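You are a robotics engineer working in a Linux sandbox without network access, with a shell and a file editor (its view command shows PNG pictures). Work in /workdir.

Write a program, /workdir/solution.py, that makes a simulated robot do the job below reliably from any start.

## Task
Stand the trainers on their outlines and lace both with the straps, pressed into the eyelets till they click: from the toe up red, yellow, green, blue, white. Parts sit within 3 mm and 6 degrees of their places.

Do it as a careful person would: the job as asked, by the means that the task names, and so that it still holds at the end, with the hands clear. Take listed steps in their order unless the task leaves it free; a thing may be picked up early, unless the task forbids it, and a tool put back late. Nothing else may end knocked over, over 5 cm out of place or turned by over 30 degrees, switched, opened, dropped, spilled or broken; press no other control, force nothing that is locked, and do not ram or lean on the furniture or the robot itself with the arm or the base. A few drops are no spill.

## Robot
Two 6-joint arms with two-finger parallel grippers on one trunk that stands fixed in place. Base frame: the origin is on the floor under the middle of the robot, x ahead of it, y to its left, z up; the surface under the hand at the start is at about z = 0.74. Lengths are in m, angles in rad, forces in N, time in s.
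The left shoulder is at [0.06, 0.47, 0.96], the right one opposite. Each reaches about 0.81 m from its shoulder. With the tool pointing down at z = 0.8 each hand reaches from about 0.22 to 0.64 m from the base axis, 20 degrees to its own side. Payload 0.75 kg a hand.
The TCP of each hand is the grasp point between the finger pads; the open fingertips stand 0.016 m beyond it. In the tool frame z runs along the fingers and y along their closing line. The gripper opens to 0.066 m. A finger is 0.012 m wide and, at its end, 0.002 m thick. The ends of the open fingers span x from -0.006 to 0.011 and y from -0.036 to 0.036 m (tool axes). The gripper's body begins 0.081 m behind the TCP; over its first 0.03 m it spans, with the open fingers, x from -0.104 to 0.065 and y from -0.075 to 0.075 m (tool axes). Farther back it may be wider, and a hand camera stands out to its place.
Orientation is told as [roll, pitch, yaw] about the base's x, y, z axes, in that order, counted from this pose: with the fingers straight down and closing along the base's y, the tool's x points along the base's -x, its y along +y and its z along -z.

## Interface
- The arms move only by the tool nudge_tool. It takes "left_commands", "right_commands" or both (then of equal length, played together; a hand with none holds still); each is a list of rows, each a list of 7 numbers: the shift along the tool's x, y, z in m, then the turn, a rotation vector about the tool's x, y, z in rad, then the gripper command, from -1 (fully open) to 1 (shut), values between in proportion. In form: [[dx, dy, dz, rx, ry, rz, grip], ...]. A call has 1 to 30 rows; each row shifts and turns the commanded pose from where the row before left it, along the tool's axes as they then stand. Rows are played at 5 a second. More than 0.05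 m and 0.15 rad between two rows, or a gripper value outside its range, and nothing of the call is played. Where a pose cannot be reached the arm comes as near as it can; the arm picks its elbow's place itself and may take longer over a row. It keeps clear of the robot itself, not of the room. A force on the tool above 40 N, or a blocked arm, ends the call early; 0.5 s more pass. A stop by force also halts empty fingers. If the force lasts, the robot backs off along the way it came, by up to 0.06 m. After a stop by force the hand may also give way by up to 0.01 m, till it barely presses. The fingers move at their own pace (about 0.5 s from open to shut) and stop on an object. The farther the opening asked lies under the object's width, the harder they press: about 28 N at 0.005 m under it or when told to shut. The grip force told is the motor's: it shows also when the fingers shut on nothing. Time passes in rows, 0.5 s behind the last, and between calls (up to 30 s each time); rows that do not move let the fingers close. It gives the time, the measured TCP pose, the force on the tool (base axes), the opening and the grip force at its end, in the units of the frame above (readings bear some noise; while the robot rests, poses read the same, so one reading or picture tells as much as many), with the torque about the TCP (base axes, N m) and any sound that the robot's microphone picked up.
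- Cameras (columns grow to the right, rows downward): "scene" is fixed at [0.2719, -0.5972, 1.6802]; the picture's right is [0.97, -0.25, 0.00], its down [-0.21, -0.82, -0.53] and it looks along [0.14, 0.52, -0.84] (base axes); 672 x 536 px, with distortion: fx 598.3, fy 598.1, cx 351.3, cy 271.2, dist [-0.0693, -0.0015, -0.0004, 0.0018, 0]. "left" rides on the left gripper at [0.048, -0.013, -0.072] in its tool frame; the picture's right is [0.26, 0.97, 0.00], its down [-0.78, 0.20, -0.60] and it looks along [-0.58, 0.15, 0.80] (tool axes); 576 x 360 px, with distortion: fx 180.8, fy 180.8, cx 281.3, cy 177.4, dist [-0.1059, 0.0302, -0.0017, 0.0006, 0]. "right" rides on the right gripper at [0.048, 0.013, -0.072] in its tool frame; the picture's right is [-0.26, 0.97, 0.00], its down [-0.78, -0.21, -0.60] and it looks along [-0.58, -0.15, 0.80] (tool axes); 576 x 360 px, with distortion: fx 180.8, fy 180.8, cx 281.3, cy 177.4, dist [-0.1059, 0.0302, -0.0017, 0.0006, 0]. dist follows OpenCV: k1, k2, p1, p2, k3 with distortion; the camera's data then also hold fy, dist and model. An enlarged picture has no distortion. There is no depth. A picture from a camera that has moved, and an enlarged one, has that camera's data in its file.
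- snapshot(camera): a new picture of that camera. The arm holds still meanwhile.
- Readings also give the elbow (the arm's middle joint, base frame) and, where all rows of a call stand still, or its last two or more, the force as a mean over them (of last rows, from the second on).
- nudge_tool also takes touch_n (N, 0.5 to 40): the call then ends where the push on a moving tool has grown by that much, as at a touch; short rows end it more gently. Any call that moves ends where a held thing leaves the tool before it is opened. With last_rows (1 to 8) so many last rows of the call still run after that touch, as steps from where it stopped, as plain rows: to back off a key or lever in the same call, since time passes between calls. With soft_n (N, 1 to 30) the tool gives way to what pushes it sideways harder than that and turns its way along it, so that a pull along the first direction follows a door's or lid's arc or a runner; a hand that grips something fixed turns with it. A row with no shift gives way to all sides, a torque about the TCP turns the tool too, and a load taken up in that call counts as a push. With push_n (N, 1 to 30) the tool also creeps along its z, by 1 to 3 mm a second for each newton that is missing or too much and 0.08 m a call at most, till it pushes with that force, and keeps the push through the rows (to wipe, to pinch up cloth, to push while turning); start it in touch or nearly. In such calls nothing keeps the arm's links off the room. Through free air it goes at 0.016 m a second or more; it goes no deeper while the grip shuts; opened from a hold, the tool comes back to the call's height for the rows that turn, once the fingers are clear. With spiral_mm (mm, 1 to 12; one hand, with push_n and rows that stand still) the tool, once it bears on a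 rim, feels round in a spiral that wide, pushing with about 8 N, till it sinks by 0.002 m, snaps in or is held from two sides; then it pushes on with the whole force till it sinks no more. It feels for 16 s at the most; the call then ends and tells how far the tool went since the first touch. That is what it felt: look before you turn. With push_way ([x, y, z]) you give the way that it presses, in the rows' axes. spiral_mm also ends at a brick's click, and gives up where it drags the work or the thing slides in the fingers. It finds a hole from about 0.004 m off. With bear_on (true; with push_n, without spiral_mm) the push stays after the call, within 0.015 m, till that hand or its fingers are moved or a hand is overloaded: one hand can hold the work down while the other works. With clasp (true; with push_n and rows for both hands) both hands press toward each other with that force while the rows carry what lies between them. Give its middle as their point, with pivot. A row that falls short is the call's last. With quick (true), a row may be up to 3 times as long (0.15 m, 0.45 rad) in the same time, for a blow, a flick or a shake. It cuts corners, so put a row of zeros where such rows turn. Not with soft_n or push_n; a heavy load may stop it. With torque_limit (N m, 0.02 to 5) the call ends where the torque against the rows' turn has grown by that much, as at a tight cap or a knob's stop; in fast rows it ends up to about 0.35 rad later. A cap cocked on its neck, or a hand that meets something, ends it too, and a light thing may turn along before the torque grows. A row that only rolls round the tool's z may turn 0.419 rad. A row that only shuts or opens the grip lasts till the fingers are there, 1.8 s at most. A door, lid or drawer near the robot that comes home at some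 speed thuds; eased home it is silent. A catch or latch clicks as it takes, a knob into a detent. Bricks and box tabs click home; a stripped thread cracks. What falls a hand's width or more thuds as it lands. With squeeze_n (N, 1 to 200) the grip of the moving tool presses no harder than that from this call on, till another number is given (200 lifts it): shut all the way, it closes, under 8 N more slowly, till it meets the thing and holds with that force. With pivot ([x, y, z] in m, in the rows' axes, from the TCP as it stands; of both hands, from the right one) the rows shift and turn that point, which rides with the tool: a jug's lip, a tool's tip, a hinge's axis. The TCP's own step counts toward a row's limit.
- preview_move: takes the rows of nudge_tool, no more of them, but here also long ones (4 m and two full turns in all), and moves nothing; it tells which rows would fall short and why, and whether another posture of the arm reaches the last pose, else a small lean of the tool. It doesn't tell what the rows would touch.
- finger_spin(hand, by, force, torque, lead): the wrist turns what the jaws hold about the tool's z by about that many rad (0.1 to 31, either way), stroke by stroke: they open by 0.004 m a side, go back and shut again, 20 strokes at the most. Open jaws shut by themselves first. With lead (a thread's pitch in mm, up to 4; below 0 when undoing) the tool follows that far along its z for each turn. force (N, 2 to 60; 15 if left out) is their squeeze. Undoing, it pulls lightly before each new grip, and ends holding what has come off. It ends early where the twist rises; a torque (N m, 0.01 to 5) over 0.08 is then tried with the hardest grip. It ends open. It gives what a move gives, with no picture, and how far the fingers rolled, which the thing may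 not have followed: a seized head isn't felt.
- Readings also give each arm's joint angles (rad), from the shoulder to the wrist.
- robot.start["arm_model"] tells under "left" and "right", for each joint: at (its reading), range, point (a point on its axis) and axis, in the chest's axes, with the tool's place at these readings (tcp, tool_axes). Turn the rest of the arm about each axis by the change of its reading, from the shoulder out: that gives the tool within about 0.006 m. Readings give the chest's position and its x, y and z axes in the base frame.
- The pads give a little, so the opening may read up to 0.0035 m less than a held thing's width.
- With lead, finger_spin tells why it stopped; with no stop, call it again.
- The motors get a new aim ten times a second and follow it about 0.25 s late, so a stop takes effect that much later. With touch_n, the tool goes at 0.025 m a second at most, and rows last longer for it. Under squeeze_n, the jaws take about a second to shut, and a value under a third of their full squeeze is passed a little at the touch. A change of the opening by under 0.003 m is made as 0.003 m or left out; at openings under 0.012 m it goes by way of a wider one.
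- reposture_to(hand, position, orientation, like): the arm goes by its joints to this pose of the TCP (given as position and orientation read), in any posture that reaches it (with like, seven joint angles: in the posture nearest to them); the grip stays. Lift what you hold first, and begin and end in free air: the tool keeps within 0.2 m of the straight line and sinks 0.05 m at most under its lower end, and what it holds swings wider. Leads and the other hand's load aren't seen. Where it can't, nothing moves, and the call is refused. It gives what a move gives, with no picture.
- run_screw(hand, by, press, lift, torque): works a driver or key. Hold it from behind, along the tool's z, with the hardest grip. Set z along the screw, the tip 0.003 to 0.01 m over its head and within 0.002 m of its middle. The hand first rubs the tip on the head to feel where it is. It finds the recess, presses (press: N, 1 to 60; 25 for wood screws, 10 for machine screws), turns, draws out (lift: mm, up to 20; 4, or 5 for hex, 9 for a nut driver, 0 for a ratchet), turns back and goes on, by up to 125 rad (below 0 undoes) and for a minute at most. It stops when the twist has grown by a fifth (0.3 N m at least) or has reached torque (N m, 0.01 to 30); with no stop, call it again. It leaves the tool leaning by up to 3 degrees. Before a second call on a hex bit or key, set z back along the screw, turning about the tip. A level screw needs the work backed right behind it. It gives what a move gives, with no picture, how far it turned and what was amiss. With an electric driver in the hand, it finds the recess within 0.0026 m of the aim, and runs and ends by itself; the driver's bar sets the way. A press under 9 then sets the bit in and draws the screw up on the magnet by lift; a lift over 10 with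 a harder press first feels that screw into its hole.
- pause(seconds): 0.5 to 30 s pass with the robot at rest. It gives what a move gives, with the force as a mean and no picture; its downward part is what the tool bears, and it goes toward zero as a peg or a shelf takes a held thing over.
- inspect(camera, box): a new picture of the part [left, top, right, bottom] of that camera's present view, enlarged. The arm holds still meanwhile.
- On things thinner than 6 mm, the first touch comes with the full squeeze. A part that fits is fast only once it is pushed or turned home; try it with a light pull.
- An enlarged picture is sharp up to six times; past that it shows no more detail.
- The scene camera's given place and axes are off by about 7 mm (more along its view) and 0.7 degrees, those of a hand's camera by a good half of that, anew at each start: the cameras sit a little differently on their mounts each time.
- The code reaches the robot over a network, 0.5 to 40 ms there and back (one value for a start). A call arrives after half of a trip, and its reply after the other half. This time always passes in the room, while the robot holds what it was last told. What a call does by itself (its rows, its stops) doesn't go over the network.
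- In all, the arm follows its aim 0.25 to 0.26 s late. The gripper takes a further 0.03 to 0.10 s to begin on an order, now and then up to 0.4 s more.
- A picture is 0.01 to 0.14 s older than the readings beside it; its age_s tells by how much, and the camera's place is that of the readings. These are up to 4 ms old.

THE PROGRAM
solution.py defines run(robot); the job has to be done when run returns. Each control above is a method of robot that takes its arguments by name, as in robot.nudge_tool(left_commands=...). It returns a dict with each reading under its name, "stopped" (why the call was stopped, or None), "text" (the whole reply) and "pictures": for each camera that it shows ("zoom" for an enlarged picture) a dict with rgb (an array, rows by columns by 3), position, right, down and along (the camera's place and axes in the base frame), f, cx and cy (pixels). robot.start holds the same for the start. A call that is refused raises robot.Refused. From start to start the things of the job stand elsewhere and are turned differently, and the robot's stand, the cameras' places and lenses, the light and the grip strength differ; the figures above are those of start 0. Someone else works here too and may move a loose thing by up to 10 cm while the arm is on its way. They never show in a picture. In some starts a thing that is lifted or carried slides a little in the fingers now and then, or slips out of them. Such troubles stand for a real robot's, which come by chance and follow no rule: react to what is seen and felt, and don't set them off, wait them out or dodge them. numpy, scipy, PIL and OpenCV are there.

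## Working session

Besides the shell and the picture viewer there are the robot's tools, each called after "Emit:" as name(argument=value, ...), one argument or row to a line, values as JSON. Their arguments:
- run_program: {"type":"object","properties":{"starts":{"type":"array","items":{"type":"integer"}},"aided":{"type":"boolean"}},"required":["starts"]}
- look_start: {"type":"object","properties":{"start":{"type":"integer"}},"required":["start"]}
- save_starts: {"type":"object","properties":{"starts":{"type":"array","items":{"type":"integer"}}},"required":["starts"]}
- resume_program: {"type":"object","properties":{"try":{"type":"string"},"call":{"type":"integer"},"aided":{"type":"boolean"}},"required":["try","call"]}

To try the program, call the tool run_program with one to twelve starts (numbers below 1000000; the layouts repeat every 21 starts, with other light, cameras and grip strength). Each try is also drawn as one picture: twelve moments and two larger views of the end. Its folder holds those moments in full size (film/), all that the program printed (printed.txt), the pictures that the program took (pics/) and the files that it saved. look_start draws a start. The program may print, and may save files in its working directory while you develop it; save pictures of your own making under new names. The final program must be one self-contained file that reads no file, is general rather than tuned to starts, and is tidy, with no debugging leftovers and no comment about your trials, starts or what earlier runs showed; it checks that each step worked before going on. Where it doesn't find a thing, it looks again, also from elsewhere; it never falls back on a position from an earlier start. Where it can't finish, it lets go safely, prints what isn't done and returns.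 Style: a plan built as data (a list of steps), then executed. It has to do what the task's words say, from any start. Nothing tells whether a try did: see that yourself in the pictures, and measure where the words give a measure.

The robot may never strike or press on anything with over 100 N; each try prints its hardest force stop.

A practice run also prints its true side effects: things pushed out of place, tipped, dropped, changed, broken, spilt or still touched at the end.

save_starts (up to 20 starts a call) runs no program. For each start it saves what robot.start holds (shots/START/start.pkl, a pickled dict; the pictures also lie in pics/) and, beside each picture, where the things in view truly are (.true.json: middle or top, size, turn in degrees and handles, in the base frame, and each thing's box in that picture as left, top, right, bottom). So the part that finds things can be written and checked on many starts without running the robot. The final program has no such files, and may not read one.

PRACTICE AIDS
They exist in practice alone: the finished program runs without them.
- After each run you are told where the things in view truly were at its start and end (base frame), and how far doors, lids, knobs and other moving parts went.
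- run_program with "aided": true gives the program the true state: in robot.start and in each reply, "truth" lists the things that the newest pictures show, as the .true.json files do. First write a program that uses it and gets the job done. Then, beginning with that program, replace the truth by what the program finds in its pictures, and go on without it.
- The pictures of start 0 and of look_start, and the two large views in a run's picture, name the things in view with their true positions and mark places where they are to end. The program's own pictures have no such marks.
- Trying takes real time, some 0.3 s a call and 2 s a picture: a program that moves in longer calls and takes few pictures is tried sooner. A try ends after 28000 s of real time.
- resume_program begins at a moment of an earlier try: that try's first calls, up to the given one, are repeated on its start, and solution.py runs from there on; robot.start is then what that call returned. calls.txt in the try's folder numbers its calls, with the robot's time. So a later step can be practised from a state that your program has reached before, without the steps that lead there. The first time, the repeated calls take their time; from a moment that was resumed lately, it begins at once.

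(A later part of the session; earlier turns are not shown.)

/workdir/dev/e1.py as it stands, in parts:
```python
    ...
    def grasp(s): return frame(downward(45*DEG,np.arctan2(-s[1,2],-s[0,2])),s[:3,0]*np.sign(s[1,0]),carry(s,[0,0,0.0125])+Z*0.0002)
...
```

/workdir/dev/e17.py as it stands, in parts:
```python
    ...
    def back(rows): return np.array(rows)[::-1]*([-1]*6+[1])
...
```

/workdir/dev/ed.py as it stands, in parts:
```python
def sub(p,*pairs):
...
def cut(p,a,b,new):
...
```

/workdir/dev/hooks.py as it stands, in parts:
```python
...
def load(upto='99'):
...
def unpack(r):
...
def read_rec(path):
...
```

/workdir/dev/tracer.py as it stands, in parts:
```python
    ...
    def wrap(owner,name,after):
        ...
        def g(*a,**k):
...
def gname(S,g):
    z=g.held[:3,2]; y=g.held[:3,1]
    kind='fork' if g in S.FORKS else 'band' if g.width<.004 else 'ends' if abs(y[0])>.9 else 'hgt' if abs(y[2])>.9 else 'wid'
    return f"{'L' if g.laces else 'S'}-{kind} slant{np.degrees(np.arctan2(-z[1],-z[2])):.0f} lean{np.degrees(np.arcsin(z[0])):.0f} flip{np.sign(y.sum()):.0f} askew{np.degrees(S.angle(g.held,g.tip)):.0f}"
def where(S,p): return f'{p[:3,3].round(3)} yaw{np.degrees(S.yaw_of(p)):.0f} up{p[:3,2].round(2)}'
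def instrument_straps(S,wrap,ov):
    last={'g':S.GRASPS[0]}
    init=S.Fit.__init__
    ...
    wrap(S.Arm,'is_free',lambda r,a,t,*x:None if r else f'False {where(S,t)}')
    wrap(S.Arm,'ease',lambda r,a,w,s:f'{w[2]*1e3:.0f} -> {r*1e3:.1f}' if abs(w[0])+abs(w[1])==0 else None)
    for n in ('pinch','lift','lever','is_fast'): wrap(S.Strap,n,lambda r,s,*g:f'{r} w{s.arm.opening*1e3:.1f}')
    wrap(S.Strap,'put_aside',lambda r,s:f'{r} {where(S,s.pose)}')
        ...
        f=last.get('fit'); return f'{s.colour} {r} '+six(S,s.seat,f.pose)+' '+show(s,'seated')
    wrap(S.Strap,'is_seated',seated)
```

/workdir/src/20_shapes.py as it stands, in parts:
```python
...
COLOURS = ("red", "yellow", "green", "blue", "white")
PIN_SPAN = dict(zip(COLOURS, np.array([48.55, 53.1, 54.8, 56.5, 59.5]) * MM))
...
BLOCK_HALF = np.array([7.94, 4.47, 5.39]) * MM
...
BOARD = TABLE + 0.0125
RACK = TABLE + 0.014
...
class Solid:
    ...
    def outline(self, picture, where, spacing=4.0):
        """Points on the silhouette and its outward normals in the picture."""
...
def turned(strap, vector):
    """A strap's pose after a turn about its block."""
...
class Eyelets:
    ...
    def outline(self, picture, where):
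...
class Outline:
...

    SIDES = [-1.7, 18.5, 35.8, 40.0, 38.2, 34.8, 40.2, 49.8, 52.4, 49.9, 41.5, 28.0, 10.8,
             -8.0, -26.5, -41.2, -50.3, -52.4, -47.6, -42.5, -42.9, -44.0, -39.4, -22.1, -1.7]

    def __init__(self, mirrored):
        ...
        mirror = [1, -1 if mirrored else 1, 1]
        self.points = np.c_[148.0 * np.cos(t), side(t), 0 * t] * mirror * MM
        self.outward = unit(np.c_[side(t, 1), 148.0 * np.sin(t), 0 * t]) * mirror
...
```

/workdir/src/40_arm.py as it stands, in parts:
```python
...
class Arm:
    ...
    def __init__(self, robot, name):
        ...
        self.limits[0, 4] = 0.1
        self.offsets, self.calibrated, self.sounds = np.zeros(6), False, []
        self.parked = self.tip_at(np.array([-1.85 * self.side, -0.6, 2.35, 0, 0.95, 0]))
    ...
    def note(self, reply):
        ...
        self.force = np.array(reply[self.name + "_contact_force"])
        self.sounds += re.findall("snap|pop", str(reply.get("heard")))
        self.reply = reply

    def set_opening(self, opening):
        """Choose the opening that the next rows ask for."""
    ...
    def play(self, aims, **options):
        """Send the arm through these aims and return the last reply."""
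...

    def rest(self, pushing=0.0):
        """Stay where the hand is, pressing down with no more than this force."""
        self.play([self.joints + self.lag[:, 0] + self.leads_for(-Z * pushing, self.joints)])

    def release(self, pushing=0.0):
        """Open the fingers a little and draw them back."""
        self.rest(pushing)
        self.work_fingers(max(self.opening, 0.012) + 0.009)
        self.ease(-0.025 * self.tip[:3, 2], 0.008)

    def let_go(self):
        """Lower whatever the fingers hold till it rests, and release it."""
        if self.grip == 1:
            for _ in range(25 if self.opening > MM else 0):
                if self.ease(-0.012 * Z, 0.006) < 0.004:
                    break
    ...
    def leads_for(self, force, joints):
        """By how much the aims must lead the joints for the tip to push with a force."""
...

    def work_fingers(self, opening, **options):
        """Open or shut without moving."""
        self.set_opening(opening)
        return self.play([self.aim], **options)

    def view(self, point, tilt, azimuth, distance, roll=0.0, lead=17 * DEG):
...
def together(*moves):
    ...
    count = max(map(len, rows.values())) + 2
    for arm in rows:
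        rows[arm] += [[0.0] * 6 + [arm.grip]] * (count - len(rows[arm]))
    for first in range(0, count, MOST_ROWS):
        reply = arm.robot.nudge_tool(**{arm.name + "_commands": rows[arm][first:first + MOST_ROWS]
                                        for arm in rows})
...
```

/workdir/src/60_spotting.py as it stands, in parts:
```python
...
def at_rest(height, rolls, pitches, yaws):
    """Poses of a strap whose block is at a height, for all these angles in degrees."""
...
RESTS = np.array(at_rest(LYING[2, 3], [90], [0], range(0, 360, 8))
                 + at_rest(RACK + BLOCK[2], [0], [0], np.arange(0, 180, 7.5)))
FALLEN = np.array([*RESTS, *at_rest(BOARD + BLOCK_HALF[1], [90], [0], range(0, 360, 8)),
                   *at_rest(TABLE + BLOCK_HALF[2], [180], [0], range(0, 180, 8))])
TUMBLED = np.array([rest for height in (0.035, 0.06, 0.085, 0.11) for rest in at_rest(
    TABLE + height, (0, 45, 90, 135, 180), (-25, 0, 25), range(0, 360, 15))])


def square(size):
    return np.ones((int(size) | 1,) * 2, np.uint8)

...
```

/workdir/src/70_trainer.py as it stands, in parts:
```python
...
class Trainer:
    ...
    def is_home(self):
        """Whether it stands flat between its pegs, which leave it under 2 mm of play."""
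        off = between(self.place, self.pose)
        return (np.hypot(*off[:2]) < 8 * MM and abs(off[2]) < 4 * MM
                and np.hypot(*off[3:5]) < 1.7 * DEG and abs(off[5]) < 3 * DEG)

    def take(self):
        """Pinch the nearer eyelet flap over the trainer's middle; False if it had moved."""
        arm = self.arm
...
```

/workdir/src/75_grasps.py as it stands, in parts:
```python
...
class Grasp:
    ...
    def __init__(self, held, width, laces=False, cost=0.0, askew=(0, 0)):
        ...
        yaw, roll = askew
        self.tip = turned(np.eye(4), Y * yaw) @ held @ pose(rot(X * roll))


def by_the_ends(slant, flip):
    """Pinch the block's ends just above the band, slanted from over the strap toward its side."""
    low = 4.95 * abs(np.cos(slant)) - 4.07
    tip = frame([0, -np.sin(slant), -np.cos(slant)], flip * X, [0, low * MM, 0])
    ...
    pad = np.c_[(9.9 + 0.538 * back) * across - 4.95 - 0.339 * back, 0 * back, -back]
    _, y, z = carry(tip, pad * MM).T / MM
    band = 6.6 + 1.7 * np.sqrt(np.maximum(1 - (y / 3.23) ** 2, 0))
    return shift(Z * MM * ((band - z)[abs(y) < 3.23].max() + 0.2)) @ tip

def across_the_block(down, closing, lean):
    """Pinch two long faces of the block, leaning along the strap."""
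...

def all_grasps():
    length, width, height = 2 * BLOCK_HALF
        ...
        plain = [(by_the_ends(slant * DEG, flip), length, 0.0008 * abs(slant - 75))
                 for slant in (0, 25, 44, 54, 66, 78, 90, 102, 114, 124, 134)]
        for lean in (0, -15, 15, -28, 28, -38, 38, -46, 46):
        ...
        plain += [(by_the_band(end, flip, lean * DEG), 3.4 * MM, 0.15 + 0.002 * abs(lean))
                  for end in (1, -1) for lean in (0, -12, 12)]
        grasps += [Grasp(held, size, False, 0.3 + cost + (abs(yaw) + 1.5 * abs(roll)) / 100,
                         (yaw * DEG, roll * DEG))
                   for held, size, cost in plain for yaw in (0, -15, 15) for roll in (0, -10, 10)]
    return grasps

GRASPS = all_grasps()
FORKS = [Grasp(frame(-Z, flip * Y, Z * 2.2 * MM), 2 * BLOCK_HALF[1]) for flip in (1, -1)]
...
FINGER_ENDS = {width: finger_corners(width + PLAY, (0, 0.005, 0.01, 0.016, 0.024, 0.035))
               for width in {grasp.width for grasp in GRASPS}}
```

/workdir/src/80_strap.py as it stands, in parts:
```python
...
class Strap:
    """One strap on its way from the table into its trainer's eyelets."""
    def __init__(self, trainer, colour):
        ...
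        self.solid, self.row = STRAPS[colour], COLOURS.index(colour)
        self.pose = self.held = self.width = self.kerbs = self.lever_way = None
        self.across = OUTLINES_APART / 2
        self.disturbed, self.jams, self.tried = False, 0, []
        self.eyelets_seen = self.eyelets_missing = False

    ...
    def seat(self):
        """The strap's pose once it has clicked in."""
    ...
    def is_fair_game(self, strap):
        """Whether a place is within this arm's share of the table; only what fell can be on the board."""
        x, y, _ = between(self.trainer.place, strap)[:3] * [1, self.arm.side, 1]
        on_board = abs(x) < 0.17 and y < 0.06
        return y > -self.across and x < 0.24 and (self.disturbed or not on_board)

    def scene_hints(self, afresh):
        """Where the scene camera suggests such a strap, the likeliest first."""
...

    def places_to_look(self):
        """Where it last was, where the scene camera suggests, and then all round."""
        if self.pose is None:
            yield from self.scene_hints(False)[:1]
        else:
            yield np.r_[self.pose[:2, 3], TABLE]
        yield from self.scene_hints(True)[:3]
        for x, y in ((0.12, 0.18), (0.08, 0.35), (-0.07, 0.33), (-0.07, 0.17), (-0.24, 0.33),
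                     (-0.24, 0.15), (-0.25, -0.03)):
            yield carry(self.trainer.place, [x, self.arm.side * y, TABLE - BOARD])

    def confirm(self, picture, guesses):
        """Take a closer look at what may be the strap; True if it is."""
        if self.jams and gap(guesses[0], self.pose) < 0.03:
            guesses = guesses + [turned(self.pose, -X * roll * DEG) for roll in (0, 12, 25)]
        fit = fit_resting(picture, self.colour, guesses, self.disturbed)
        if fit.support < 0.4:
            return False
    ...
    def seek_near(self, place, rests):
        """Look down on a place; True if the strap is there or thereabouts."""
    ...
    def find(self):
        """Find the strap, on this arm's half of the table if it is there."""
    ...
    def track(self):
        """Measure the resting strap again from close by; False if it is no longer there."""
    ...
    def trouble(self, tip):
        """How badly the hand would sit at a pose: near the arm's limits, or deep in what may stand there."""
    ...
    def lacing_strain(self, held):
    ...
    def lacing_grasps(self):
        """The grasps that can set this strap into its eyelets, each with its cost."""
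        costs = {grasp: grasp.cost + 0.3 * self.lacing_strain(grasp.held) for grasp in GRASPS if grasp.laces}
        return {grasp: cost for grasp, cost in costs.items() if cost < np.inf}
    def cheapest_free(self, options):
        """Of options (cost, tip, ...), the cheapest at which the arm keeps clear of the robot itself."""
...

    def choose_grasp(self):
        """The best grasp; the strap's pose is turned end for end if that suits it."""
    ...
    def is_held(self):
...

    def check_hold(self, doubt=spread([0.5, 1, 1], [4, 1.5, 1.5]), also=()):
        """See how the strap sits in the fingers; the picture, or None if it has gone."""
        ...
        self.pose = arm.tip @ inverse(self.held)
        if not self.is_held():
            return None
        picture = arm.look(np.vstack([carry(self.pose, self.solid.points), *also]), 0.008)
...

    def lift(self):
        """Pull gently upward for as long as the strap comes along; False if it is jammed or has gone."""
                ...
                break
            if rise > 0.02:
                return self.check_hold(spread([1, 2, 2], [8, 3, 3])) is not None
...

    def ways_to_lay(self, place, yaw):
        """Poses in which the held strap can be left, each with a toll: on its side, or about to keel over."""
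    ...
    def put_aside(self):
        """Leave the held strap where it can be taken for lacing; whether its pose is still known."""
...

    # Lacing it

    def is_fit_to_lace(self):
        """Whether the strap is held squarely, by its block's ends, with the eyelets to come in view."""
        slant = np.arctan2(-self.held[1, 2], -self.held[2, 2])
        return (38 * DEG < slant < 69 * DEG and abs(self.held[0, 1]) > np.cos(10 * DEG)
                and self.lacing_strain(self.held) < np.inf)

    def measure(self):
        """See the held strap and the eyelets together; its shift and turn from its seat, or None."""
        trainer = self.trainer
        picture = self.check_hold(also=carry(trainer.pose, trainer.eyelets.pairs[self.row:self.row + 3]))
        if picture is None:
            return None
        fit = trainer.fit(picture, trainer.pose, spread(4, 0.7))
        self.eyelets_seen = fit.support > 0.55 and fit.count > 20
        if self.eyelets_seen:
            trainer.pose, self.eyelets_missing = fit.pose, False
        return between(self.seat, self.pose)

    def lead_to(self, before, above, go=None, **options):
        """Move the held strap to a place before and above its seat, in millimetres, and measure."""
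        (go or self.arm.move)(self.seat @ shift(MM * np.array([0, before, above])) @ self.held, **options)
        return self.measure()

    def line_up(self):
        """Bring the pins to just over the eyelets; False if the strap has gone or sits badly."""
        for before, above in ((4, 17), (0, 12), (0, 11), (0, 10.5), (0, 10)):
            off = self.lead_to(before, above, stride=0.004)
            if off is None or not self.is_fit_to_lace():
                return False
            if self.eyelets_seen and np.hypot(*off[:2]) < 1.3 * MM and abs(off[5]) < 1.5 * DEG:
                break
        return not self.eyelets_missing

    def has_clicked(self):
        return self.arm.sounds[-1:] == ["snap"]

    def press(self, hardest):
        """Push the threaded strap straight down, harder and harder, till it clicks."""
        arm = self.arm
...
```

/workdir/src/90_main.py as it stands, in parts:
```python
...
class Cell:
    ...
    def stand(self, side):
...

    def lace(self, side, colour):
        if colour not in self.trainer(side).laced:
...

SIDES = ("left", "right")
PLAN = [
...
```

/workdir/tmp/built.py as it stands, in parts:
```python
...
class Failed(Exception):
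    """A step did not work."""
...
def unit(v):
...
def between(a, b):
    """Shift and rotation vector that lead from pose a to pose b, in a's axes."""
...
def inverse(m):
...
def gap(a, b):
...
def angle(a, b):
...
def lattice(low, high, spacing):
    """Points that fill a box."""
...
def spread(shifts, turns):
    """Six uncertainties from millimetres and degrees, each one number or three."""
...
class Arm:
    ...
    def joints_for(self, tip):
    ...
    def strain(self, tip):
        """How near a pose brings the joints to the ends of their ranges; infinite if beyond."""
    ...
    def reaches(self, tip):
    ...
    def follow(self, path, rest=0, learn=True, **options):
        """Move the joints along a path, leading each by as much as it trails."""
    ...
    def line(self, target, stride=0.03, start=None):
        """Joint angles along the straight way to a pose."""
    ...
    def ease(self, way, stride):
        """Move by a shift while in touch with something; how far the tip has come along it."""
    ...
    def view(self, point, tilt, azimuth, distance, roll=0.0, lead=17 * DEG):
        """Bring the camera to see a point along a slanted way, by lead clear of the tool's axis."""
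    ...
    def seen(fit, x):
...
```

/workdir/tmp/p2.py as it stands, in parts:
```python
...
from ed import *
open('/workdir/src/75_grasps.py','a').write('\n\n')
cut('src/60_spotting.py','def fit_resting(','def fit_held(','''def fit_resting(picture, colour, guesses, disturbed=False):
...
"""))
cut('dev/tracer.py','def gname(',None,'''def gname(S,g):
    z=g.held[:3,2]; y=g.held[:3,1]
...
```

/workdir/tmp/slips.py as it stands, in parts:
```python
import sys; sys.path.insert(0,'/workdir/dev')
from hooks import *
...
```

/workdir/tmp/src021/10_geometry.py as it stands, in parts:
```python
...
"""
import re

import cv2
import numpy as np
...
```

```bash
cd /workdir; cp -r src tmp/src_035; cat dev/ed.py; cat > tmp/edit1.py <<'E'
import sys; sys.path.insert(0,'/workdir/dev')
from ed import *
sub('/workdir/src/10_geometry.py',('import re\n\nimport cv2','from itertools import takewhile\n\nimport cv2'))
sub('/workdir/src/20_shapes.py',
("""    SIDES = [-1.7, 18.5, 35.8, 40.0, 38.2, 34.8, 40.2, 49.8, 52.4, 49.9, 41.5, 28.0, 10.8,
             -8.0, -26.5, -41.2, -50.3, -52.4, -47.6, -42.5, -42.9, -44.0, -39.4, -22.1, -1.7]
""","""    SIDES = [-0.4, 19.8, 37.1, 41.3, 39.5, 36.1, 41.5, 51.1, 53.7, 51.2, 42.8, 29.3, 12.1,
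             -6.7, -25.2, -39.9, -49.0, -51.1, -46.3, -41.2, -41.6, -42.7, -38.1, -20.8, -0.4]
"""),
("np.c_[148.0 * np.cos(t), side(t), 0 * t]","np.c_[1.0 + 148.0 * np.cos(t), side(t), 0 * t]"))
sub('/workdir/src/40_arm.py',
("self.offsets, self.calibrated, self.sounds = np.zeros(6), False, []","self.offsets, self.calibrated, self.clicks = np.zeros(6), False, 0"),
("""        self.sounds += re.findall("snap|pop", str(reply.get("heard")))
""","""        heard = str(reply.get("heard"))
        self.clicks += heard.count("snap") - heard.count("pop")
"""),
("""    def work_fingers(self, opening, **options):
        \"\"\"Open or shut without moving.\"\"\"
        self.set_opening(opening)
        return self.play([self.aim], **options)
""","""    def work_fingers(self, opening):
        \"\"\"Open or shut without moving; the jolt of a finger's first touch may halt them.\"\"\"
        self.set_opening(opening)
        for _ in range(3):
            if not self.play([self.aim])["stopped"]:
                return
"""),
("""    def let_go(self):
        \"\"\"Lower whatever the fingers hold till it rests, and release it.\"\"\"
        if self.grip == 1:
            for _ in range(25 if self.opening > MM else 0):
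""","""    def holds(self):
        return self.grip == 1 and self.opening > MM

    def let_go(self):
        \"\"\"Lower whatever the fingers hold till it rests, and release it.\"\"\"
        if self.grip == 1:
            for _ in range(25 if self.holds() else 0):
"""),
("""    def release(self, pushing=0.0):
        \"\"\"Open the fingers a little and draw them back.\"\"\"
        self.rest(pushing)
""","""    def release(self):
        \"\"\"Open the fingers a little and draw them back.\"\"\"
        self.rest()
"""),
("""    def rest(self, pushing=0.0):
        \"\"\"Stay where the hand is, pressing down with no more than this force.\"\"\"
        self.play([self.joints + self.lag[:, 0] + self.leads_for(-Z * pushing, self.joints)])
""","""    def rest(self):
        \"\"\"Stay where the hand is, without pressing on anything.\"\"\"
        self.play([self.joints + self.lag[:, 0]])
"""),
("""        for arm in rows:
            arm.note(reply)
            arm.aim =""","""        for arm in rows:
            arm.note(reply)
            reply = dict(reply, heard=None)
            arm.aim ="""))
sub('/workdir/src/60_spotting.py',
("""FALLEN = np.array([*RESTS, *at_rest(BOARD + BLOCK_HALF[1], [90], [0], range(0, 360, 8)),
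                   *at_rest(TABLE + BLOCK_HALF[2], [180], [0], range(0, 180, 8))])
TUMBLED = np.array([rest for height in (0.035, 0.06, 0.085, 0.11) for rest in at_rest(
    TABLE + height, (0, 45, 90, 135, 180), (-25, 0, 25), range(0, 360, 15))])
""","""FALLEN = np.array([*RESTS, *at_rest(BOARD + BLOCK_HALF[1], [90], [0], range(0, 360, 8)),
                   *at_rest(TABLE + BLOCK_HALF[2], [180], [0], range(0, 180, 8)),
                   *at_rest(TABLE + 0.012, [90], [-18, 18], range(0, 360, 12)),
                   *at_rest(RACK + 0.02, [0], [25], range(0, 360, 12)),
                   *at_rest(RACK + 0.027, [0], [45, 65], range(0, 360, 12))])
TUMBLED = np.array([rest for height in (0.04, 0.065, 0.09, 0.11, 0.13) for rest in at_rest(
    TABLE + height, (0, 45, 90, 135, 180), (-25, 0, 25), range(0, 360, 15))])
"""))
sub('/workdir/src/70_trainer.py',
("""        return (np.hypot(*off[:2]) < 8 * MM and abs(off[2]) < 4 * MM
""","""        return (np.hypot(*off[:2]) < 8 * MM and abs(off[2]) < 6 * MM
"""),
("""    def take(self):
        \"\"\"Pinch the nearer""","""    def way_home(self):
        \"\"\"The shift that would set it in the very middle of its outline.\"\"\"
        return (carry(self.place, self.middle) - carry(self.pose, self.middle)) * [1, 1, 0]

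    def take(self):
        \"\"\"Pinch the nearer"""))
sub('/workdir/src/75_grasps.py',
("""        self.tip = turned(np.eye(4), Y * yaw) @ held @ pose(rot(X * roll))
""","""        self.tip = pose(rot(Y * yaw) @ held[:3, :3] @ rot(X * roll), held[:3, 3])
"""),
("""def by_the_ends(slant, flip):
    \"\"\"Pinch the block's ends just above the band, slanted from over the strap toward its side.\"\"\"
    low""","""def slanted(slant, flip):
    \"\"\"A tip that closes along a strap, slanted from over it toward its side, and its pad's points in millimetres.\"\"\"
    low"""),
("""    _, y, z = carry(tip, pad * MM).T / MM
    band""","""    return tip, carry(tip, pad * MM).T / MM


def by_the_ends(slant, flip):
    \"\"\"Pinch the block's ends just above the band.\"\"\"
    tip, (_, y, z) = slanted(slant, flip)
    band"""),
("""def across_the_block(""","""def by_the_pin(x, slant, flip):
    \"\"\"Pinch a pin of a lying strap just under its head.\"\"\"
    tip, (_, y, z) = slanted(slant, flip)
    return shift([x, 0, -MM * (z[abs(y) < 3.9].max() + 0.3)]) @ tip


def across_the_block("""),
("def all_grasps():","def all_grasps(colour):"),
("(0, 25, 44, 54, 66, 78, 90, 102, 114, 124, 134)","(0, 25, 44, 54, 66, 78, 90, 102)"),
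("""                  for end in (1, -1) for lean in (0, -12, 12)]
""","""                  for end in (1, -1) for lean in (0, -12, 12)]
        plain += [(by_the_pin(end * PIN_SPAN[colour] / 2, slant * DEG, flip), 2.9 * MM, 0.15 + 0.001 * abs(slant - 95))
                  for end in (1, -1) for slant in (70, 90, 105, 120, 135)]
"""),
("GRASPS = all_grasps()","GRASPS = {colour: all_grasps(colour) for colour in COLOURS}"),
("for width in {grasp.width for grasp in GRASPS}}","for width in {grasp.width for grasp in GRASPS[COLOURS[0]]}}"))
E
python3 tmp/edit1.py; grep -n "re\.\|pushing" src/*.py | grep -v picture | head
```

```text
def sub(p,*pairs):
    p='/workdir/'+p; s=open(p).read()
    for a,b in pairs:
        assert s.count(a)==1,(p,a,s.count(a)); s=s.replace(a,b)
    open(p,'w').write(s)
def cut(p,a,b,new):
    p='/workdir/'+p; s=open(p).read(); i=s.index(a); j=s.index(b,i) if b else len(s); open(p,'w').write(s[:i]+new+s[j:])
src/20_shapes.py:158:    """A sole's outline painted on the board, in the axes of the trainer that belongs there."""
src/30_vision.py:214:        if score.max() > 0.05:
src/30_vision.py:217:                           + shifts[score > 0.93 * score.max(), 0].mean(0))
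src/40_arm.py:86:        self.sounds += re.findall("snap|pop", str(reply.get("heard")))
src/40_arm.py:232:    def rest(self, pushing=0.0):
src/40_arm.py:234:        self.play([self.joints + self.lag[:, 0] + self.leads_for(-Z * pushing, self.joints)])
src/40_arm.py:236:    def release(self, pushing=0.0):
src/40_arm.py:238:        self.rest(pushing)
src/80_strap.py:83:        """Find the strap, on this arm's half of the table if it is there."""
src/80_strap.py:92:        """Measure the resting strap again from close by; False if it is no longer there."""Traceback (most recent call last):
  File "/workdir/tmp/edit1.py", line 3, in <module>
    sub('/workdir/src/10_geometry.py',('import re\n\nimport cv2','from itertools import takewhile\n\nimport cv2'))
    ~~~^^^^^^^^^^^^^^^^^^^^^^^^^^^^^^^^^^^^^^^^^^^^^^^^^^^^^^^^^^^^^^^^^^^^^^^^^^^^^^^^^^^^^^^^^^^^^^^^^^^^^^^^^^^
  File "/workdir/dev/ed.py", line 2, in sub
    p='/workdir/'+p; s=open(p).read()
                       ~~~~^^^
FileNotFoundError: [Errno 2] No such file or directory: '/workdir//workdir/src/10_geometry.py'
```

```bash
cd /workdir; sed -i "s#'/workdir/src/#'src/#" tmp/edit1.py; python3 tmp/edit1.py; cat > tmp/edit2.py <<'E'
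import sys; sys.path.insert(0,'/workdir/dev')
from ed import *
P='src/80_strap.py'
sub(P,
("self.pose = self.held = self.width = self.kerbs = self.lever_way = None","self.pose = self.held = self.kerbs = self.lever_way = None"),
("""        self.disturbed, self.jams, self.tried = False, 0, []
""","""        self.disturbed, self.jams, self.tried, self.clicks_before = False, 0, [], 0
"""),
("""        x, y, _ = between(self.trainer.place, strap)[:3] * [1, self.arm.side, 1]
        on_board = abs(x) < 0.17 and y < 0.06
        return y > -self.across and x < 0.24 and (self.disturbed or not on_board)
""","""        x, y, z = between(self.trainer.place, strap)[:3] * [1, self.arm.side, 1]
        on_board = abs(x) < 0.17 and y < 0.06
        return y > -(self.across if z < 0.035 else 0.06) and x < 0.24 and (self.disturbed or not on_board)

    def is_over_trainer(self):
        return self.pose is not None and (abs(between(self.trainer.place, self.pose)[:3] - 0.13 * Z)
                                          < [0.17, 0.07, 0.095]).all()

    def is_at_seat(self, strap):
        return gap(self.seat, strap) < 6 * MM and min(
            angle(self.seat, end) for end in (strap, strap @ HALF_TURN)) < 14 * DEG

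    def is_seated(self):
        \"\"\"Look whether the strap stands in its eyelets.\"\"\"
        picture = self.arm.look(carry(self.seat, self.solid.points), 0.015)
        picture.evens_out_light = False
        fit = Fit(picture, SEATED[self.colour], self.colour, self.seat, spread(3, 4), 2 * MM)
        return fit.support > 0.25 and self.is_at_seat(fit.pose)
"""))
cut(P,"    def places_to_look(self):","    def confirm(",'''    def places_to_look(self):
        """Where it last was, where the scene camera suggests, and then all round; with the ways it may rest there."""
        on_trainer = self.seat[:3, 3], TUMBLED
        if self.is_over_trainer():
            yield on_trainer
        if self.pose is None:
            yield from ((place, self.rests) for place in self.scene_hints(False)[:1])
        else:
            yield np.r_[self.pose[:2, 3], TABLE], self.rests
        yield from ((place, self.rests) for place in self.scene_hints(True)[:3])
        if self.disturbed:
            yield on_trainer
        for x, y in ((0.12, 0.18), (0.08, 0.35), (-0.07, 0.33), (-0.07, 0.17), (-0.24, 0.33),
                     (-0.24, 0.15), (-0.25, -0.03), (-0.1, 0), (0.1, 0)):
            yield carry(self.trainer.place, [x, self.arm.side * y, TABLE - BOARD]), self.rests

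''')
sub(P,("""        \"\"\"Find the strap, on this arm's half of the table if it is there.\"\"\"
        for across in (self.across, 0.18):
            self.across = across
            for place in self.places_to_look():
                if self.seek_near(place, self.rests):
                    return
""","""        \"\"\"Find the strap, on this arm's half of the table if it is there.\"\"\"
        if self.is_over_trainer() and self.trainer.view() and self.is_seated():
            self.pose = self.seat
            return
        for across in (self.across, 0.18):
            self.across = across
            if any(self.seek_near(*spot) for spot in self.places_to_look()):
                return
"""),
("for grasp in GRASPS if grasp.laces}","for grasp in GRASPS[self.colour]\n                 if grasp.laces}"))
cut(P,"    def choose_grasp(self):","    def check_hold(",'''    def rolls(self, strap, held):
        """Poses of the tip that roll a jammed strap a little farther over, as far as the hand can go."""
        most = min(16 * DEG, 55 * DEG + np.arcsin(strap[2, 1]))
        tips = (turned(strap, -X * roll) @ held for roll in np.linspace(0, most, 9)[1:])
        return list(takewhile(lambda tip: self.trouble(tip) < np.inf, tips))

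    def lever_cost(self, strap, grasp):
        """How ill a fork suits: it should roll the strap over the rack, always the same way, within reach."""
        cost = -0.1 * len(self.rolls(strap, grasp.tip))
        if self.lever_way is not None:
            return cost - 2 - 2 * (self.lever_way @ strap[:3, 1] > 0)
        ahead = carry(strap, lattice([-0.03, 0.008, 0], [0.03, 0.03, 0], 0.004))
        return (cost - 2 - 3 * (self.kerbs.inside(ahead) > 0).mean()
                + min(self.trouble(turned(strap, -X * 40 * DEG) @ grasp.tip), 1))

    def choose_grasp(self):
        """The best grasp; the strap's pose is turned end for end if that suits it."""
        def option(strap, grasp, cost):
            tip = strap @ grasp.tip
            cost += self.trouble(tip)
            if cost < np.inf:
                cost += 0.5 * sum(gap(tip, other) < 0.01 and angle(tip, other) < 25 * DEG for other in self.tried)
                if grasp in FORKS:
                    cost += self.lever_cost(strap, grasp)
                elif self.kerbs and strap[2, 3] < TABLE + 0.011:
                    cost += 200 * max(self.kerbs.intrusion(carry(tip, FINGER_ENDS[grasp.width])) + 2.5 * MM, 0)
            return cost, tip, strap, grasp

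        costs = self.lacing_grasps()
        if not self.is_at_seat(self.pose):
            costs |= {grasp: grasp.cost for grasp in GRASPS[self.colour] if not grasp.laces}
        if self.jams and self.is_on_rack() and self.pose[2, 2] > 0.72:
            costs |= dict.fromkeys(FORKS, 0.0)
        ends = [self.seat] if self.is_at_seat(self.pose) else [self.pose, self.pose @ HALF_TURN]
        _, _, self.pose, grasp = self.cheapest_free(option(strap, *entry) for strap in ends for entry in costs.items())
        return grasp

    def pinch(self, grasp):
        """Close in on the strap and shut the fingers on it; False if that did not work."""
        arm = self.arm
        arm.set_opening(grasp.width + PLAY)
        for back, go in ((0.045, arm.travel), (0.024, arm.move), (0.013, arm.move), (0.009, arm.move)):
            target = self.pose @ grasp.tip @ shift(-Z * back)
            if not arm.reaches(target):
                return False
            go(target)
            if not self.track():
                return False
            miss = np.hypot(*between(self.pose @ grasp.tip, arm.tip)[:2])
            if back < 0.02 and miss < 1.6 * MM:
                break
        if miss > 4 * MM:
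            return False
        target = shift(-Z * MM) @ self.pose @ grasp.tip @ shift(Z * 0.5 * MM)
        arm.follow(arm.line(target, 0.004), rest=1, learn=False)
        arm.work_fingers(0)
        self.held = grasp.held
        return arm.holds() and grasp.width - 3 * MM < arm.opening < max(grasp.width + 1.5 * MM, 8.5 * MM)

''')
sub(P,("        if not self.is_held():\n            return None","        if not arm.holds():\n            return None"))
cut(P,"    def lift(self):","    def ways_to_lay(",'''    def is_on_rack(self):
        return -0.006 < self.pose[2, 3] - RACK < 0.012

    def lift(self):
        """Pull gently upward for as long as the strap comes along; False if it is jammed or has gone."""
        arm, start = self.arm, self.arm.tip
        if self.is_over_trainer():
            arm.ease(0.01 * unit(self.pose[:3, 2] * [1, 1, 0] + 0.5 * Z), 0.004)
        for _ in range(5):
            rise = arm.ease(Z * min(0.03 + 0.003 * self.jams, 0.045), 0.008)
            if rise < 0.004 or not arm.holds():
                break
            if rise > 0.02 or gap(arm.tip, start) > 0.06:
                return self.check_hold(spread([1, 2, 2], [8, 3, 3])) is not None
        self.jams += self.is_on_rack()
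        return False

    def lever(self):
        """Roll the hand and push the block sideways, within the arm's limit, till the strap gives a little."""
        arm, self.lever_way = self.arm, self.pose[:3, 1]
        tips = self.rolls(self.pose, inverse(self.pose) @ arm.tip) or [arm.tip]
        arm.follow([arm.joints_for(tip) for tip in tips], rest=1, learn=False)
        way, aim, start, force = unit(self.pose[:3, :3] @ [0, 1, -0.15]), arm.aim, arm.tip, 8.0
        for _ in range(10):
            if arm.play([aim + arm.leads_for(way * force, arm.joints)] * 2)["stopped"]:
                force *= 0.8
            else:
                arm.note(arm.robot.pause(seconds=0.5 + force / 8))
                force = min(force + np.clip(0.6 * (35 - np.linalg.norm(arm.force)), -6, 7), 36)
            if gap(arm.tip, start) > 0.006 or not arm.holds():
                break
        arm.rest()

    def take(self):
        """Pinch the strap and, unless it stands in its eyelets, lift it; False if that did not work."""
        grasp = self.choose_grasp()
        tip = self.pose @ grasp.tip
        if not self.pinch(grasp):
            self.tried.append(tip)
            return False
        self.disturbed = True
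        if grasp in FORKS and self.jams > 1:
            self.lever()
        return self.is_at_seat(self.pose) or self.lift()

''')
cut(P,"    # Lacing it",None,'''    # Lacing it

    def is_fit_to_lace(self):
        """Whether the strap is held squarely, by its block's ends, with the eyelets to come in view."""
        slant = np.arctan2(-self.held[1, 2], -self.held[2, 2])
        return (38 * DEG < slant < 69 * DEG and abs(self.held[0, 1]) > np.cos(10 * DEG)
                and self.arm.opening > 0.012 and self.lacing_strain(self.held) < np.inf)

    def measure(self):
        """See the held strap and the eyelets together; its shift and turn from its seat, or None."""
        trainer = self.trainer
        picture = self.check_hold(also=carry(trainer.pose, trainer.eyelets.pairs[self.row:self.row + 3]))
        if picture is None:
            return None
        fit = trainer.fit(picture, trainer.pose, spread(4, 0.7))
        self.eyelets_seen = fit.support > 0.55 and fit.count > 20 and between(trainer.place, fit.pose)[2] < 8 * MM
        if self.eyelets_seen:
            trainer.pose, self.eyelets_missing = fit.pose, False
        return between(self.seat, self.pose)

    def lead_to(self, before, above, go=None, **options):
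        """Move the held strap to a place before and above its seat, in millimetres, and measure."""
        (go or self.arm.move)(self.seat @ shift(MM * np.array([0, before, above])) @ self.held, **options)
        return self.measure()

    def line_up(self):
        """Bring the pins to just over the eyelets; False if the strap has gone or sits badly."""
        for before, above in ((4, 17), (0, 12), (0, 11), (0, 10.5), (0, 10)):
            off = self.lead_to(before, above, stride=0.004)
            if off is None or not self.is_fit_to_lace():
                return False
            if self.eyelets_seen and np.hypot(*off[:2]) < 1.3 * MM and abs(off[5]) < 1.5 * DEG:
                break
        return not self.eyelets_missing

    @property
    def clicks(self):
        """1 once this strap has clicked in, -1 if another one has popped out instead."""
        return self.arm.clicks - self.clicks_before

    def press(self, hardest):
        """Push the threaded strap straight down, harder and harder, till something is heard."""
        arm = self.arm
        aim, start, leads = arm.aim, arm.tip, arm.leads_for(-Z, arm.joints)
        for force in range(4, hardest + 1, 4):
            if self.clicks or gap(arm.tip, start) > 5 * MM:
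                break
            if arm.play([aim + force * leads] * 2)["stopped"]:
                break
        arm.rest()

    def withstands_pull(self, aside):
        """Try the strap with a light pull, up and aside, and ease off again if it stays in."""
        start = self.arm.tip
        self.arm.ease(Z * 0.008 + aside, 0.004)
        off = self.measure()
        if off is not None and self.eyelets_seen:
            fast = off[2] < (3 if self.clicks > 0 else 0.7) * MM
        else:
            fast = self.clicks > 0
        if fast:
            self.arm.ease(-Z * (max((self.arm.tip - start)[2, 3], 0) + MM), 0.004)
            self.measure()
        return fast

    def fasten(self, hardest):
        """Press the threaded strap home, try it and let go; False, with the strap drawn out, if it is not fast.

        The last strap also serves to draw the trainer into the middle of its outline.
        """
        trainer, aside = self.trainer, np.zeros(3)
        self.press(hardest)
        for _ in range(4):
            if not self.withstands_pull(aside):
                self.arm.ease(Z * 0.008, 0.004)
                return False
            if len(trainer.laced) < len(COLOURS) - 1 or np.linalg.norm(trainer.way_home()) < 1.3 * MM:
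                break
            aside = 0.5 * aside + trainer.way_home()
        self.arm.release()
        return True

    def thread(self):
        """Lower the pins into the eyelets and fasten the strap; False if that did not work."""
        self.clicks_before = self.arm.clicks
        if self.is_at_seat(self.pose) and self.fasten(24):
            return True
        self.eyelets_missing = True
        if self.lead_to(12, 26, self.arm.travel) is None:
            return False
        for hardest in (16, 20, 24, 24, 28):
            if not self.line_up() or self.clicks < 0:
                return False
            self.clicks_before = self.arm.clicks
            off = self.lead_to(0, -1.5, stride=0.003, learn=False)
            if off is None:
                return False
            threaded = np.hypot(*off[:2]) < 2.6 * MM and off[2] < 4 * MM and abs(off[3]) < 8 * DEG
            if self.fasten(hardest if threaded else 0):
                return True
        return False

    def lace(self):
        """Take the strap, set it into its eyelets and press it home; it is laid aside if another one pops out."""
        known = False
        for _ in range(14):
            if not known:
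                self.find()
            taken = self.take()
            if taken and self.is_fit_to_lace() and self.thread():
                self.trainer.laced.append(self.colour)
                return
            known = False
            if taken and self.arm.holds():
                known = self.put_aside()
                if self.eyelets_missing:
                    self.eyelets_missing = known = False
                    self.trainer.stand()
            if self.arm.grip == 1:
                self.arm.release()
            if self.cell.has_popped():
                return
        raise Failed(f"the {self.name} is not laced")


''')
sub('src/70_trainer.py',("""    def way_home(self):""","""    def view(self):
        \"\"\"Bring the camera over the straps; False if it cannot get there.\"\"\"
        self.arm.set_opening(FULL_OPENING)
        return self.arm.view(carry(self.pose, self.middle), 25 * DEG, 0, 0.15)

    def way_home(self):"""))
cut('src/90_main.py',"    def lace(self, side, colour):","SIDES = (",'''    def has_popped(self):
        """Whether, by the sounds heard, fewer straps are fast than have been laced."""
        return sum(trainer.arm.clicks - len(trainer.laced) for trainer in self.trainers.values()) < 0

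    def missing(self, side):
        """The colours that were laced into a trainer but are not seen there."""
        trainer = self.trainer(side)
        if trainer.laced and not trainer.view():
            raise Failed(f"the {trainer.name} cannot be viewed")
        return [colour for colour in COLOURS if colour in trainer.laced and not self.straps[side, colour].is_seated()]

    def mend(self, side):
        """Lace again what is seen to have come out of a trainer; after a pop that leaves no sign, press each strap."""
        trainer, missing = self.trainers[side], self.missing(side)
        for colour in missing + [colour for colour in trainer.laced[::-1] if colour not in missing]:
            if colour in missing or self.has_popped():
                trainer.laced.remove(colour)
                self.straps[side, colour].lace()

    def lace(self, side, colour):
        """Lace a trainer up to this colour, from the toe; what pops out meanwhile comes first."""
        for _ in range(8):
            for suspect in sorted(SIDES, key=lambda other: other != side):
                if self.has_popped():
                    self.mend(suspect)
            for trainer in self.trainers.values():
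                trainer.arm.clicks = len(trainer.laced)
            due = [each for each in COLOURS[:COLOURS.index(colour) + 1] if each not in self.trainer(side).laced]
            if not due:
                return
            self.straps[side, due[0]].lace()
        raise Failed("straps keep popping out")

    def inspect(self, side):
        """See that a trainer is on its outline with all its straps in."""
        trainer = self.trainers[side]
        self.lace(side, COLOURS[-1])
        if self.missing(side):
            self.mend(side)
            raise Failed(f"not all straps are seen in the eyelets of the {trainer.name}")
        if not trainer.is_home():
            raise Failed(f"the {trainer.name} has left its outline")


''')
sub('dev/tracer.py',("S.GRASPS[0]","S.GRASPS['red'][0]"),
("'band' if g.width<.004","'pin' if g.width<.003 else 'band' if g.width<.004"),
("for n in ('pinch','lift','lever','is_fast')","for n in ('pinch','lift','lever','withstands_pull')"),
("""    wrap(S.Strap,'is_seated',seated)""","""    wrap(S.Strap,'is_seated',seated)
    wrap(S.Trainer,'way_home',lambda r,t:f'{(r[:2]*1e3).round(1)}')
    wrap(S.Cell,'mend',lambda r,c,side:f'MEND {side} done {c.trainers[side].laced}')
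    wrap(S.Cell,'missing',lambda r,c,side:f'{side} {r} clicks {[t.arm.clicks for t in c.trainers.values()]}')"""),
("""if abs(w[0])+abs(w[1])==0 else None""","""if abs(w[2])>1.5*(abs(w[0])+abs(w[1])) else None"""))
E
python3 tmp/edit2.py; grep -n "is_held\|\.width\b" src/80_strap.py; python3 -c "
import sys,time; sys.path.insert(0,'dev'); t=time.time(); import e6; print(time.time()-t, len(e6.S.FALLEN), len(e6.S.TUMBLED))"
```

```text
183:                    cost += 200 * max(self.kerbs.intrusion(carry(tip, FINGER_ENDS[grasp.width])) + 2.5 * MM, 0)
198:        arm.set_opening(grasp.width + PLAY)
215:        return arm.holds() and grasp.width - 3 * MM < arm.opening < max(grasp.width + 1.5 * MM, 8.5 * MM)
1.683635950088501 287 1800
```

```bash
cd /workdir; python3 - <<'E'
import sys; sys.path.insert(0,'/workdir/dev')
from ed import *
sub('src/80_strap.py',("if rise > 0.02 or gap(arm.tip, start) > 0.06:","if rise > 0.02:"),("        arm, start = self.arm, self.arm.tip\n        if self.is_over","        arm = self.arm\n        if self.is_over"))
E
cat > tmp/choose.py <<'E'
"""replay from each checkpoint to the first choice of grasp"""
import sys; sys.path.insert(0,'/workdir/dev')
from hooks import *; from tracer import gname,where
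S=load()
class Done(BaseException): pass
class Rep:
    Refused=ValueError
    def __init__(s,R,k): s.R,s.k=R,k; s.start=unpack(R[0][2])
    def __getattr__(s,name):
        def call(**kw):
            s.k+=1
            if s.k>=len(s.R) or s.R[s.k][0]!=name: raise Done
            return unpack(s.R[s.k][2])
        return call
def cf(s,options):
    o=sorted((x for x in options if x[0]<np.inf),key=lambda x:x[0]); seen=set(); out=[]
    for c,tip,st,g in o:
        n=gname(S,g); kind=n.split()[0]
        if kind not in seen: seen.add(kind); out.append(f'{c:.2f} {n}')
    print(run[4:],s.name[:6],s.arm.name,where(S,s.pose),'|',' | '.join(out[:3]),flush=True); raise Done
S.Strap.cheapest_free=cf
for run in sys.argv[1:]:
    R=read_rec(run)
    for f in sorted(glob.glob(f'/workdir/runs/{run}/ck*pkl'))[6:16]:
        c,k=pickle.load(open(f,'rb')); rob=Rep(R,int(f.split('call')[1].split('_')[0])); c.robot=rob
        for a in c.arms.values(): a.robot=rob; a.clicks=0
        try: s=c.straps[S.PLAN[k][1:]]; c.trainer(S.PLAN[k][1]); s.lace()
        except (Done,S.Failed): pass
E
python3 tmp/choose.py 035_start22 035_start4 035_start34 | sed 's/  */ /g; s/\[ /[/g; s/ \]/]/g'
```

```text
start22 red st right [0.391 -0.367 0.744] yaw70 up[0.94 -0.34 0.01] | 0.45 S-hgt slant90 lean-28 flip-1 askew0 | 0.47 S-pin slant120 lean0 flip-1 askew0 | 0.53 S-band slant93 lean-12 flip1 askew0
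start22 red st left [0.342 0.26 0.744] yaw-57 up[-0.84 -0.54 0.] | 0.15 L-ends slant54 lean0 flip-1 askew0 | 0.30 S-hgt slant90 lean0 flip-1 askew0 | 0.30 S-ends slant78 lean0 flip1 askew0
start22 yellow right [0.709 -0.342 0.746] yaw-67 up[-0.92 -0.38 0.02] | 0.11 L-ends slant66 lean0 flip1 askew0 | 0.31 S-ends slant66 lean0 flip-1 askew0 | 0.63 S-hgt slant90 lean38 flip-1 askew23
start22 yellow left [0.32 0.138 0.744] yaw-150 up[-0.5 0.87 0.01] | 0.01 L-ends slant50 lean0 flip1 askew0 | 0.30 S-hgt slant90 lean0 flip1 askew0 | 0.30 S-ends slant78 lean0 flip-1 askew0
start22 green right [0.451 -0.354 0.755] yaw91 up[-0.01 0. 1.] | 0.19 L-ends slant46 lean0 flip1 askew0 | 0.30 S-wid slant-0 lean0 flip1 askew0 | 0.34 S-ends slant25 lean0 flip-1 askew0
start22 green left [0.501 0.348 0.744] yaw-3 up[-0.05 -1. 0.01] | 2.63 S-ends slant54 lean0 flip-1 askew10 | 3.03 L-ends slant46 lean0 flip-1 askew0 | 3.34 S-hgt slant90 lean-28 flip-1 askew22
start4 red st right [0.434 -0.378 0.754] yaw158 up[-0. -0.01 1.] | 0.02 L-ends slant50 lean0 flip1 askew0 | 0.30 S-wid slant-0 lean0 flip1 askew0 | 0.34 S-ends slant54 lean0 flip1 askew0
start4 red st left [0.343 0.163 0.744] yaw174 up[0.11 0.99 -0.03] | 0.15 L-ends slant54 lean0 flip-1 askew0 | 0.30 S-hgt slant90 lean0 flip1 askew0 | 0.30 S-ends slant78 lean0 flip1 askew0
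start4 yellow right [0.281 -0.157 0.743] yaw78 up[0.98 -0.21 0.01] | 0.02 L-ends slant60 lean0 flip1 askew0 | 0.30 S-hgt slant90 lean0 flip1 askew0 | 0.30 S-ends slant78 lean0 flip1 askew0
start4 yellow left [0.367 0.289 0.745] yaw124 up[0.83 0.56 -0.01] | 0.31 S-hgt slant90 lean15 flip1 askew0 | 0.45 S-band slant90 lean0 flip1 askew0 | 0.45 S-pin slant90 lean0 flip1 askew0
start4 green right [0.285 -0.264 0.744] yaw24 up[0.41 -0.91 0.01] | 0.15 L-ends slant54 lean0 flip-1 askew0 | 0.30 S-hgt slant90 lean0 flip-1 askew0 | 0.30 S-ends slant78 lean0 flip1 askew0
start4 green left [0.611 0.294 0.753] yaw89 up[-0.01 -0.01 1.] | 0.03 L-ends slant46 lean0 flip1 askew0 | 0.30 S-wid slant-0 lean0 flip1 askew0 | 0.33 S-ends slant44 lean0 flip1 askew0
start4 blue s right [0.726 -0.361 0.744] yaw47 up[0.73 -0.68 0.01] | 0.52 S-pin slant120 lean0 flip-1 askew0 | 0.68 S-hgt slant90 lean28 flip-1 askew22
start34 red st right [0.716 -0.391 0.743] yaw105 up[0.97 0.26 0.01] | 0.47 S-pin slant120 lean0 flip1 askew0
start34 red st left [0.689 0.291 0.744] yaw18 up[0.3 -0.95 -0.] | 0.32 S-hgt slant90 lean28 flip1 askew0 | 0.65 S-band slant93 lean12 flip1 askew10 | 0.75 S-pin slant105 lean0 flip1 askew10
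start34 yellow right [0.705 -0.258 0.746] yaw12 up[0.22 -0.98 0.01] | 0.33 S-hgt slant90 lean28 flip-1 askew0 | 0.92 S-pin slant70 lean0 flip1 askew21
start34 yellow left [0.348 0.287 0.745] yaw-122 up[-0.85 0.53 0.01] | 0.30 S-hgt slant90 lean0 flip-1 askew0 | 0.31 S-ends slant90 lean0 flip-1 askew0 | 0.45 S-band slant90 lean0 flip1 askew0
start34 green right [0.455 -0.369 0.754] yaw89 up[-0.01 -0. 1.] | 0.16 L-ends slant46 lean0 flip1 askew0 | 0.30 S-wid slant-0 lean0 flip1 askew0 | 0.32 S-ends slant44 lean0 flip-1 askew0
start34 green left [0.617 0.413 0.744] yaw143 up[0.61 0.79 0.02] | 0.66 S-pin slant120 lean0 flip1 askew15 | 2.29 S-band slant90 lean0 flip1 askew10 | 2.44 S-hgt slant90 lean15 flip1 askew20
start34 blue s right [0.276 -0.328 0.744] yaw148 up[0.53 0.85 0.01] | 0.00 L-ends slant54 lean0 flip1 askew0 | 0.30 S-hgt slant90 lean0 flip1 askew0 | 0.30 S-ends slant78 lean0 flip1 askew0
start34 blue s left [0.351 0.119 0.744] yaw-135 up[-0.7 0.71 -0.] | 0.06 L-ends slant54 lean0 flip1 askew0 | 0.30 S-hgt slant90 lean0 flip1 askew0 | 0.30 S-ends slant78 lean0 flip-1 askew0
start34 white right [0.373 -0.422 0.747] yaw-26 up[-0.44 -0.9 0.02] | 0.47 S-pin slant120 lean0 flip-1 askew0 | 0.70 S-band slant93 lean-12 flip-1 askew0 | 0.73 S-hgt slant90 lean-15 flip1 askew10
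start34 white left [0.505 0.349 0.755] yaw150 up[-0.02 0.11 0.99] | 0.29 L-ends slant54 lean0 flip1 askew0 | 0.48 S-ends slant54 lean0 flip1 askew10 | 0.54 S-wid slant-0 lean28 flip-1 askew0
```

```bash
cd /workdir; cat > tmp/choose2.py <<'E'
exec(open('/workdir/tmp/choose.py').read().split('for run in')[0])
def cf(s,options):
    o=sorted((x for x in options if x[0]<np.inf),key=lambda x:x[0]); seen={}
    for c,tip,st,g in o:
        n=gname(S,g); kind=n.split()[0]; seen[kind]=seen.get(kind,0)+1
        if seen[kind]<=(6 if 'pin' in kind else 2):
            P=S.carry(s.trainer.to_scene@tip,S.REACHING); room=P[:,2]-S.TABLE-s.cell.ground.height(P)
            print(f'{c:.2f} {n} x{g.held[0,3]*1e3:.0f} trouble {s.trouble(tip):.2f} strain {s.arm.strain(tip):.2f} kerb {s.kerbs.intrusion(S.carry(tip,S.FINGER_ENDS[g.width]))*1e3:.1f} hand {np.maximum(.008-room[:len(S.HAND)],0).sum()*10:.2f} n {(room<.008).sum()}')
    g=s.cell.ground; p=(s.trainer.to_scene@s.pose)[:2,3]; i=((p-g.LOW)/g.SPACING).astype(int)
    print((g.heights[i[1]-10:i[1]+20:2,i[0]-20:i[0]+21:2]*100).round().astype(int)); raise Done
S.Strap.cheapest_free=cf
run=sys.argv[1]; R=read_rec(run); f=glob.glob(f'/workdir/runs/{run}/ck{sys.argv[2]}*pkl')[0]
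c,k=pickle.load(open(f,'rb')); rob=Rep(R,int(f.split('call')[1].split('_')[0])); c.robot=rob
for a in c.arms.values(): a.robot=rob; a.clicks=0
try: s=c.straps[S.PLAN[k][1:]]; c.trainer(S.PLAN[k][1]); s.lace()
except Done: pass
E
python3 tmp/choose2.py 035_start22 12
```

```text
2.63 S-ends slant54 lean0 flip-1 askew10 x0 trouble 0.68 strain 0.00 kerb 4.9 hand 0.00 n 7
2.76 S-ends slant66 lean0 flip1 askew21 x0 trouble 0.48 strain 0.00 kerb 5.8 hand 0.00 n 6
3.03 L-ends slant46 lean0 flip-1 askew0 x0 trouble 1.46 strain 0.00 kerb 4.3 hand 0.03 n 12
3.11 L-ends slant50 lean0 flip1 askew0 x0 trouble 1.64 strain 0.00 kerb 4.8 hand 0.00 n 13
3.34 S-hgt slant90 lean-28 flip-1 askew22 x-1 trouble 0.47 strain 0.00 kerb 8.7 hand 0.00 n 7
4.22 S-pin slant70 lean0 flip-1 askew10 x27 trouble 3.59 strain 0.00 kerb -10.4 hand 3.56 n 23
5.80 S-pin slant70 lean0 flip1 askew21 x27 trouble 5.02 strain 0.00 kerb -8.2 hand 4.96 n 20
5.80 S-pin slant70 lean0 flip1 askew10 x27 trouble 5.18 strain 0.00 kerb -8.9 hand 5.00 n 20
6.11 S-pin slant70 lean0 flip-1 askew21 x27 trouble 5.33 strain 0.00 kerb -9.8 hand 5.33 n 28
6.15 S-hgt slant90 lean-28 flip-1 askew10 x-1 trouble 3.75 strain 0.00 kerb 7.1 hand 1.40 n 16
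7.40 S-pin slant70 lean0 flip-1 askew15 x27 trouble 6.63 strain 0.00 kerb -5.8 hand 4.19 n 22
8.02 S-pin slant70 lean0 flip1 askew15 x27 trouble 7.25 strain 0.00 kerb -4.7 hand 6.68 n 25
10.55 S-band slant93 lean-12 flip-1 askew20 x15 trouble 8.93 strain 0.00 kerb 1.7 hand 5.66 n 28
12.88 S-band slant93 lean-12 flip-1 askew10 x15 trouble 11.39 strain 0.00 kerb 1.9 hand 7.72 n 36
[[ 1  2  3  3  3  3  3  3  3  3  3  3  3  3  3  3  3  3  3  3  3]
 [ 1  3  3  3  3  3  3  3  3  3  3  3  3  3  3  3  3  3  3  3  3]
 [ 1  2  3  3  3  3  3  3  3  3  3  3  3  3  3  3  3  3  3  3  3]
 [11 12 12 12 12 12 12 10  3  3  3  3  3  3  3  3  3  3  3  3  3]
 [15 15 15 15 15 15 15 14  4  1  1  1  2  2  2  2  2  2  2  2  2]
 [15 15 15 15 15 15 15 15 10  1  1  1  1  1  1  1  1  1  1  1  1]
 [15 15 15 15 15 15 15 15 12  2  1  1  1  1  0  0  0  0  0  1  1]
 [15 15 15 15 15 15 15 15 15 12 11 11 11  9  3  1  0  0  0  1  1]
 [15 15 15 15 15 15 15 15 15 15 15 15 15 14 13  6  0  0  0  1  1]
 [15 15 15 15 15 15 15 15 15 15 15 15 15 14 12  8  1  0  0  1  1]
 [15 15 15 15 15 15 15 15 15 15 15 15 15 14 12 10  2  0  0  0  0]
 [15 15 15 15 15 15 15 15 15 15 15 15 15 14 11 10  4  0  0  0  0]
 [15 15 15 15 15 15 15 15 15 15 15 15 15 14 11 10  6  1  0  0  0]
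 [15 15 15 15 15 15 15 15 15 15 15 15 15 15 11  9  7  3  0  0  0]
 [15 15 15 15 15 15 15 15 15 15 15 15 15 15 12  9  7  3  0  0  0]]
```

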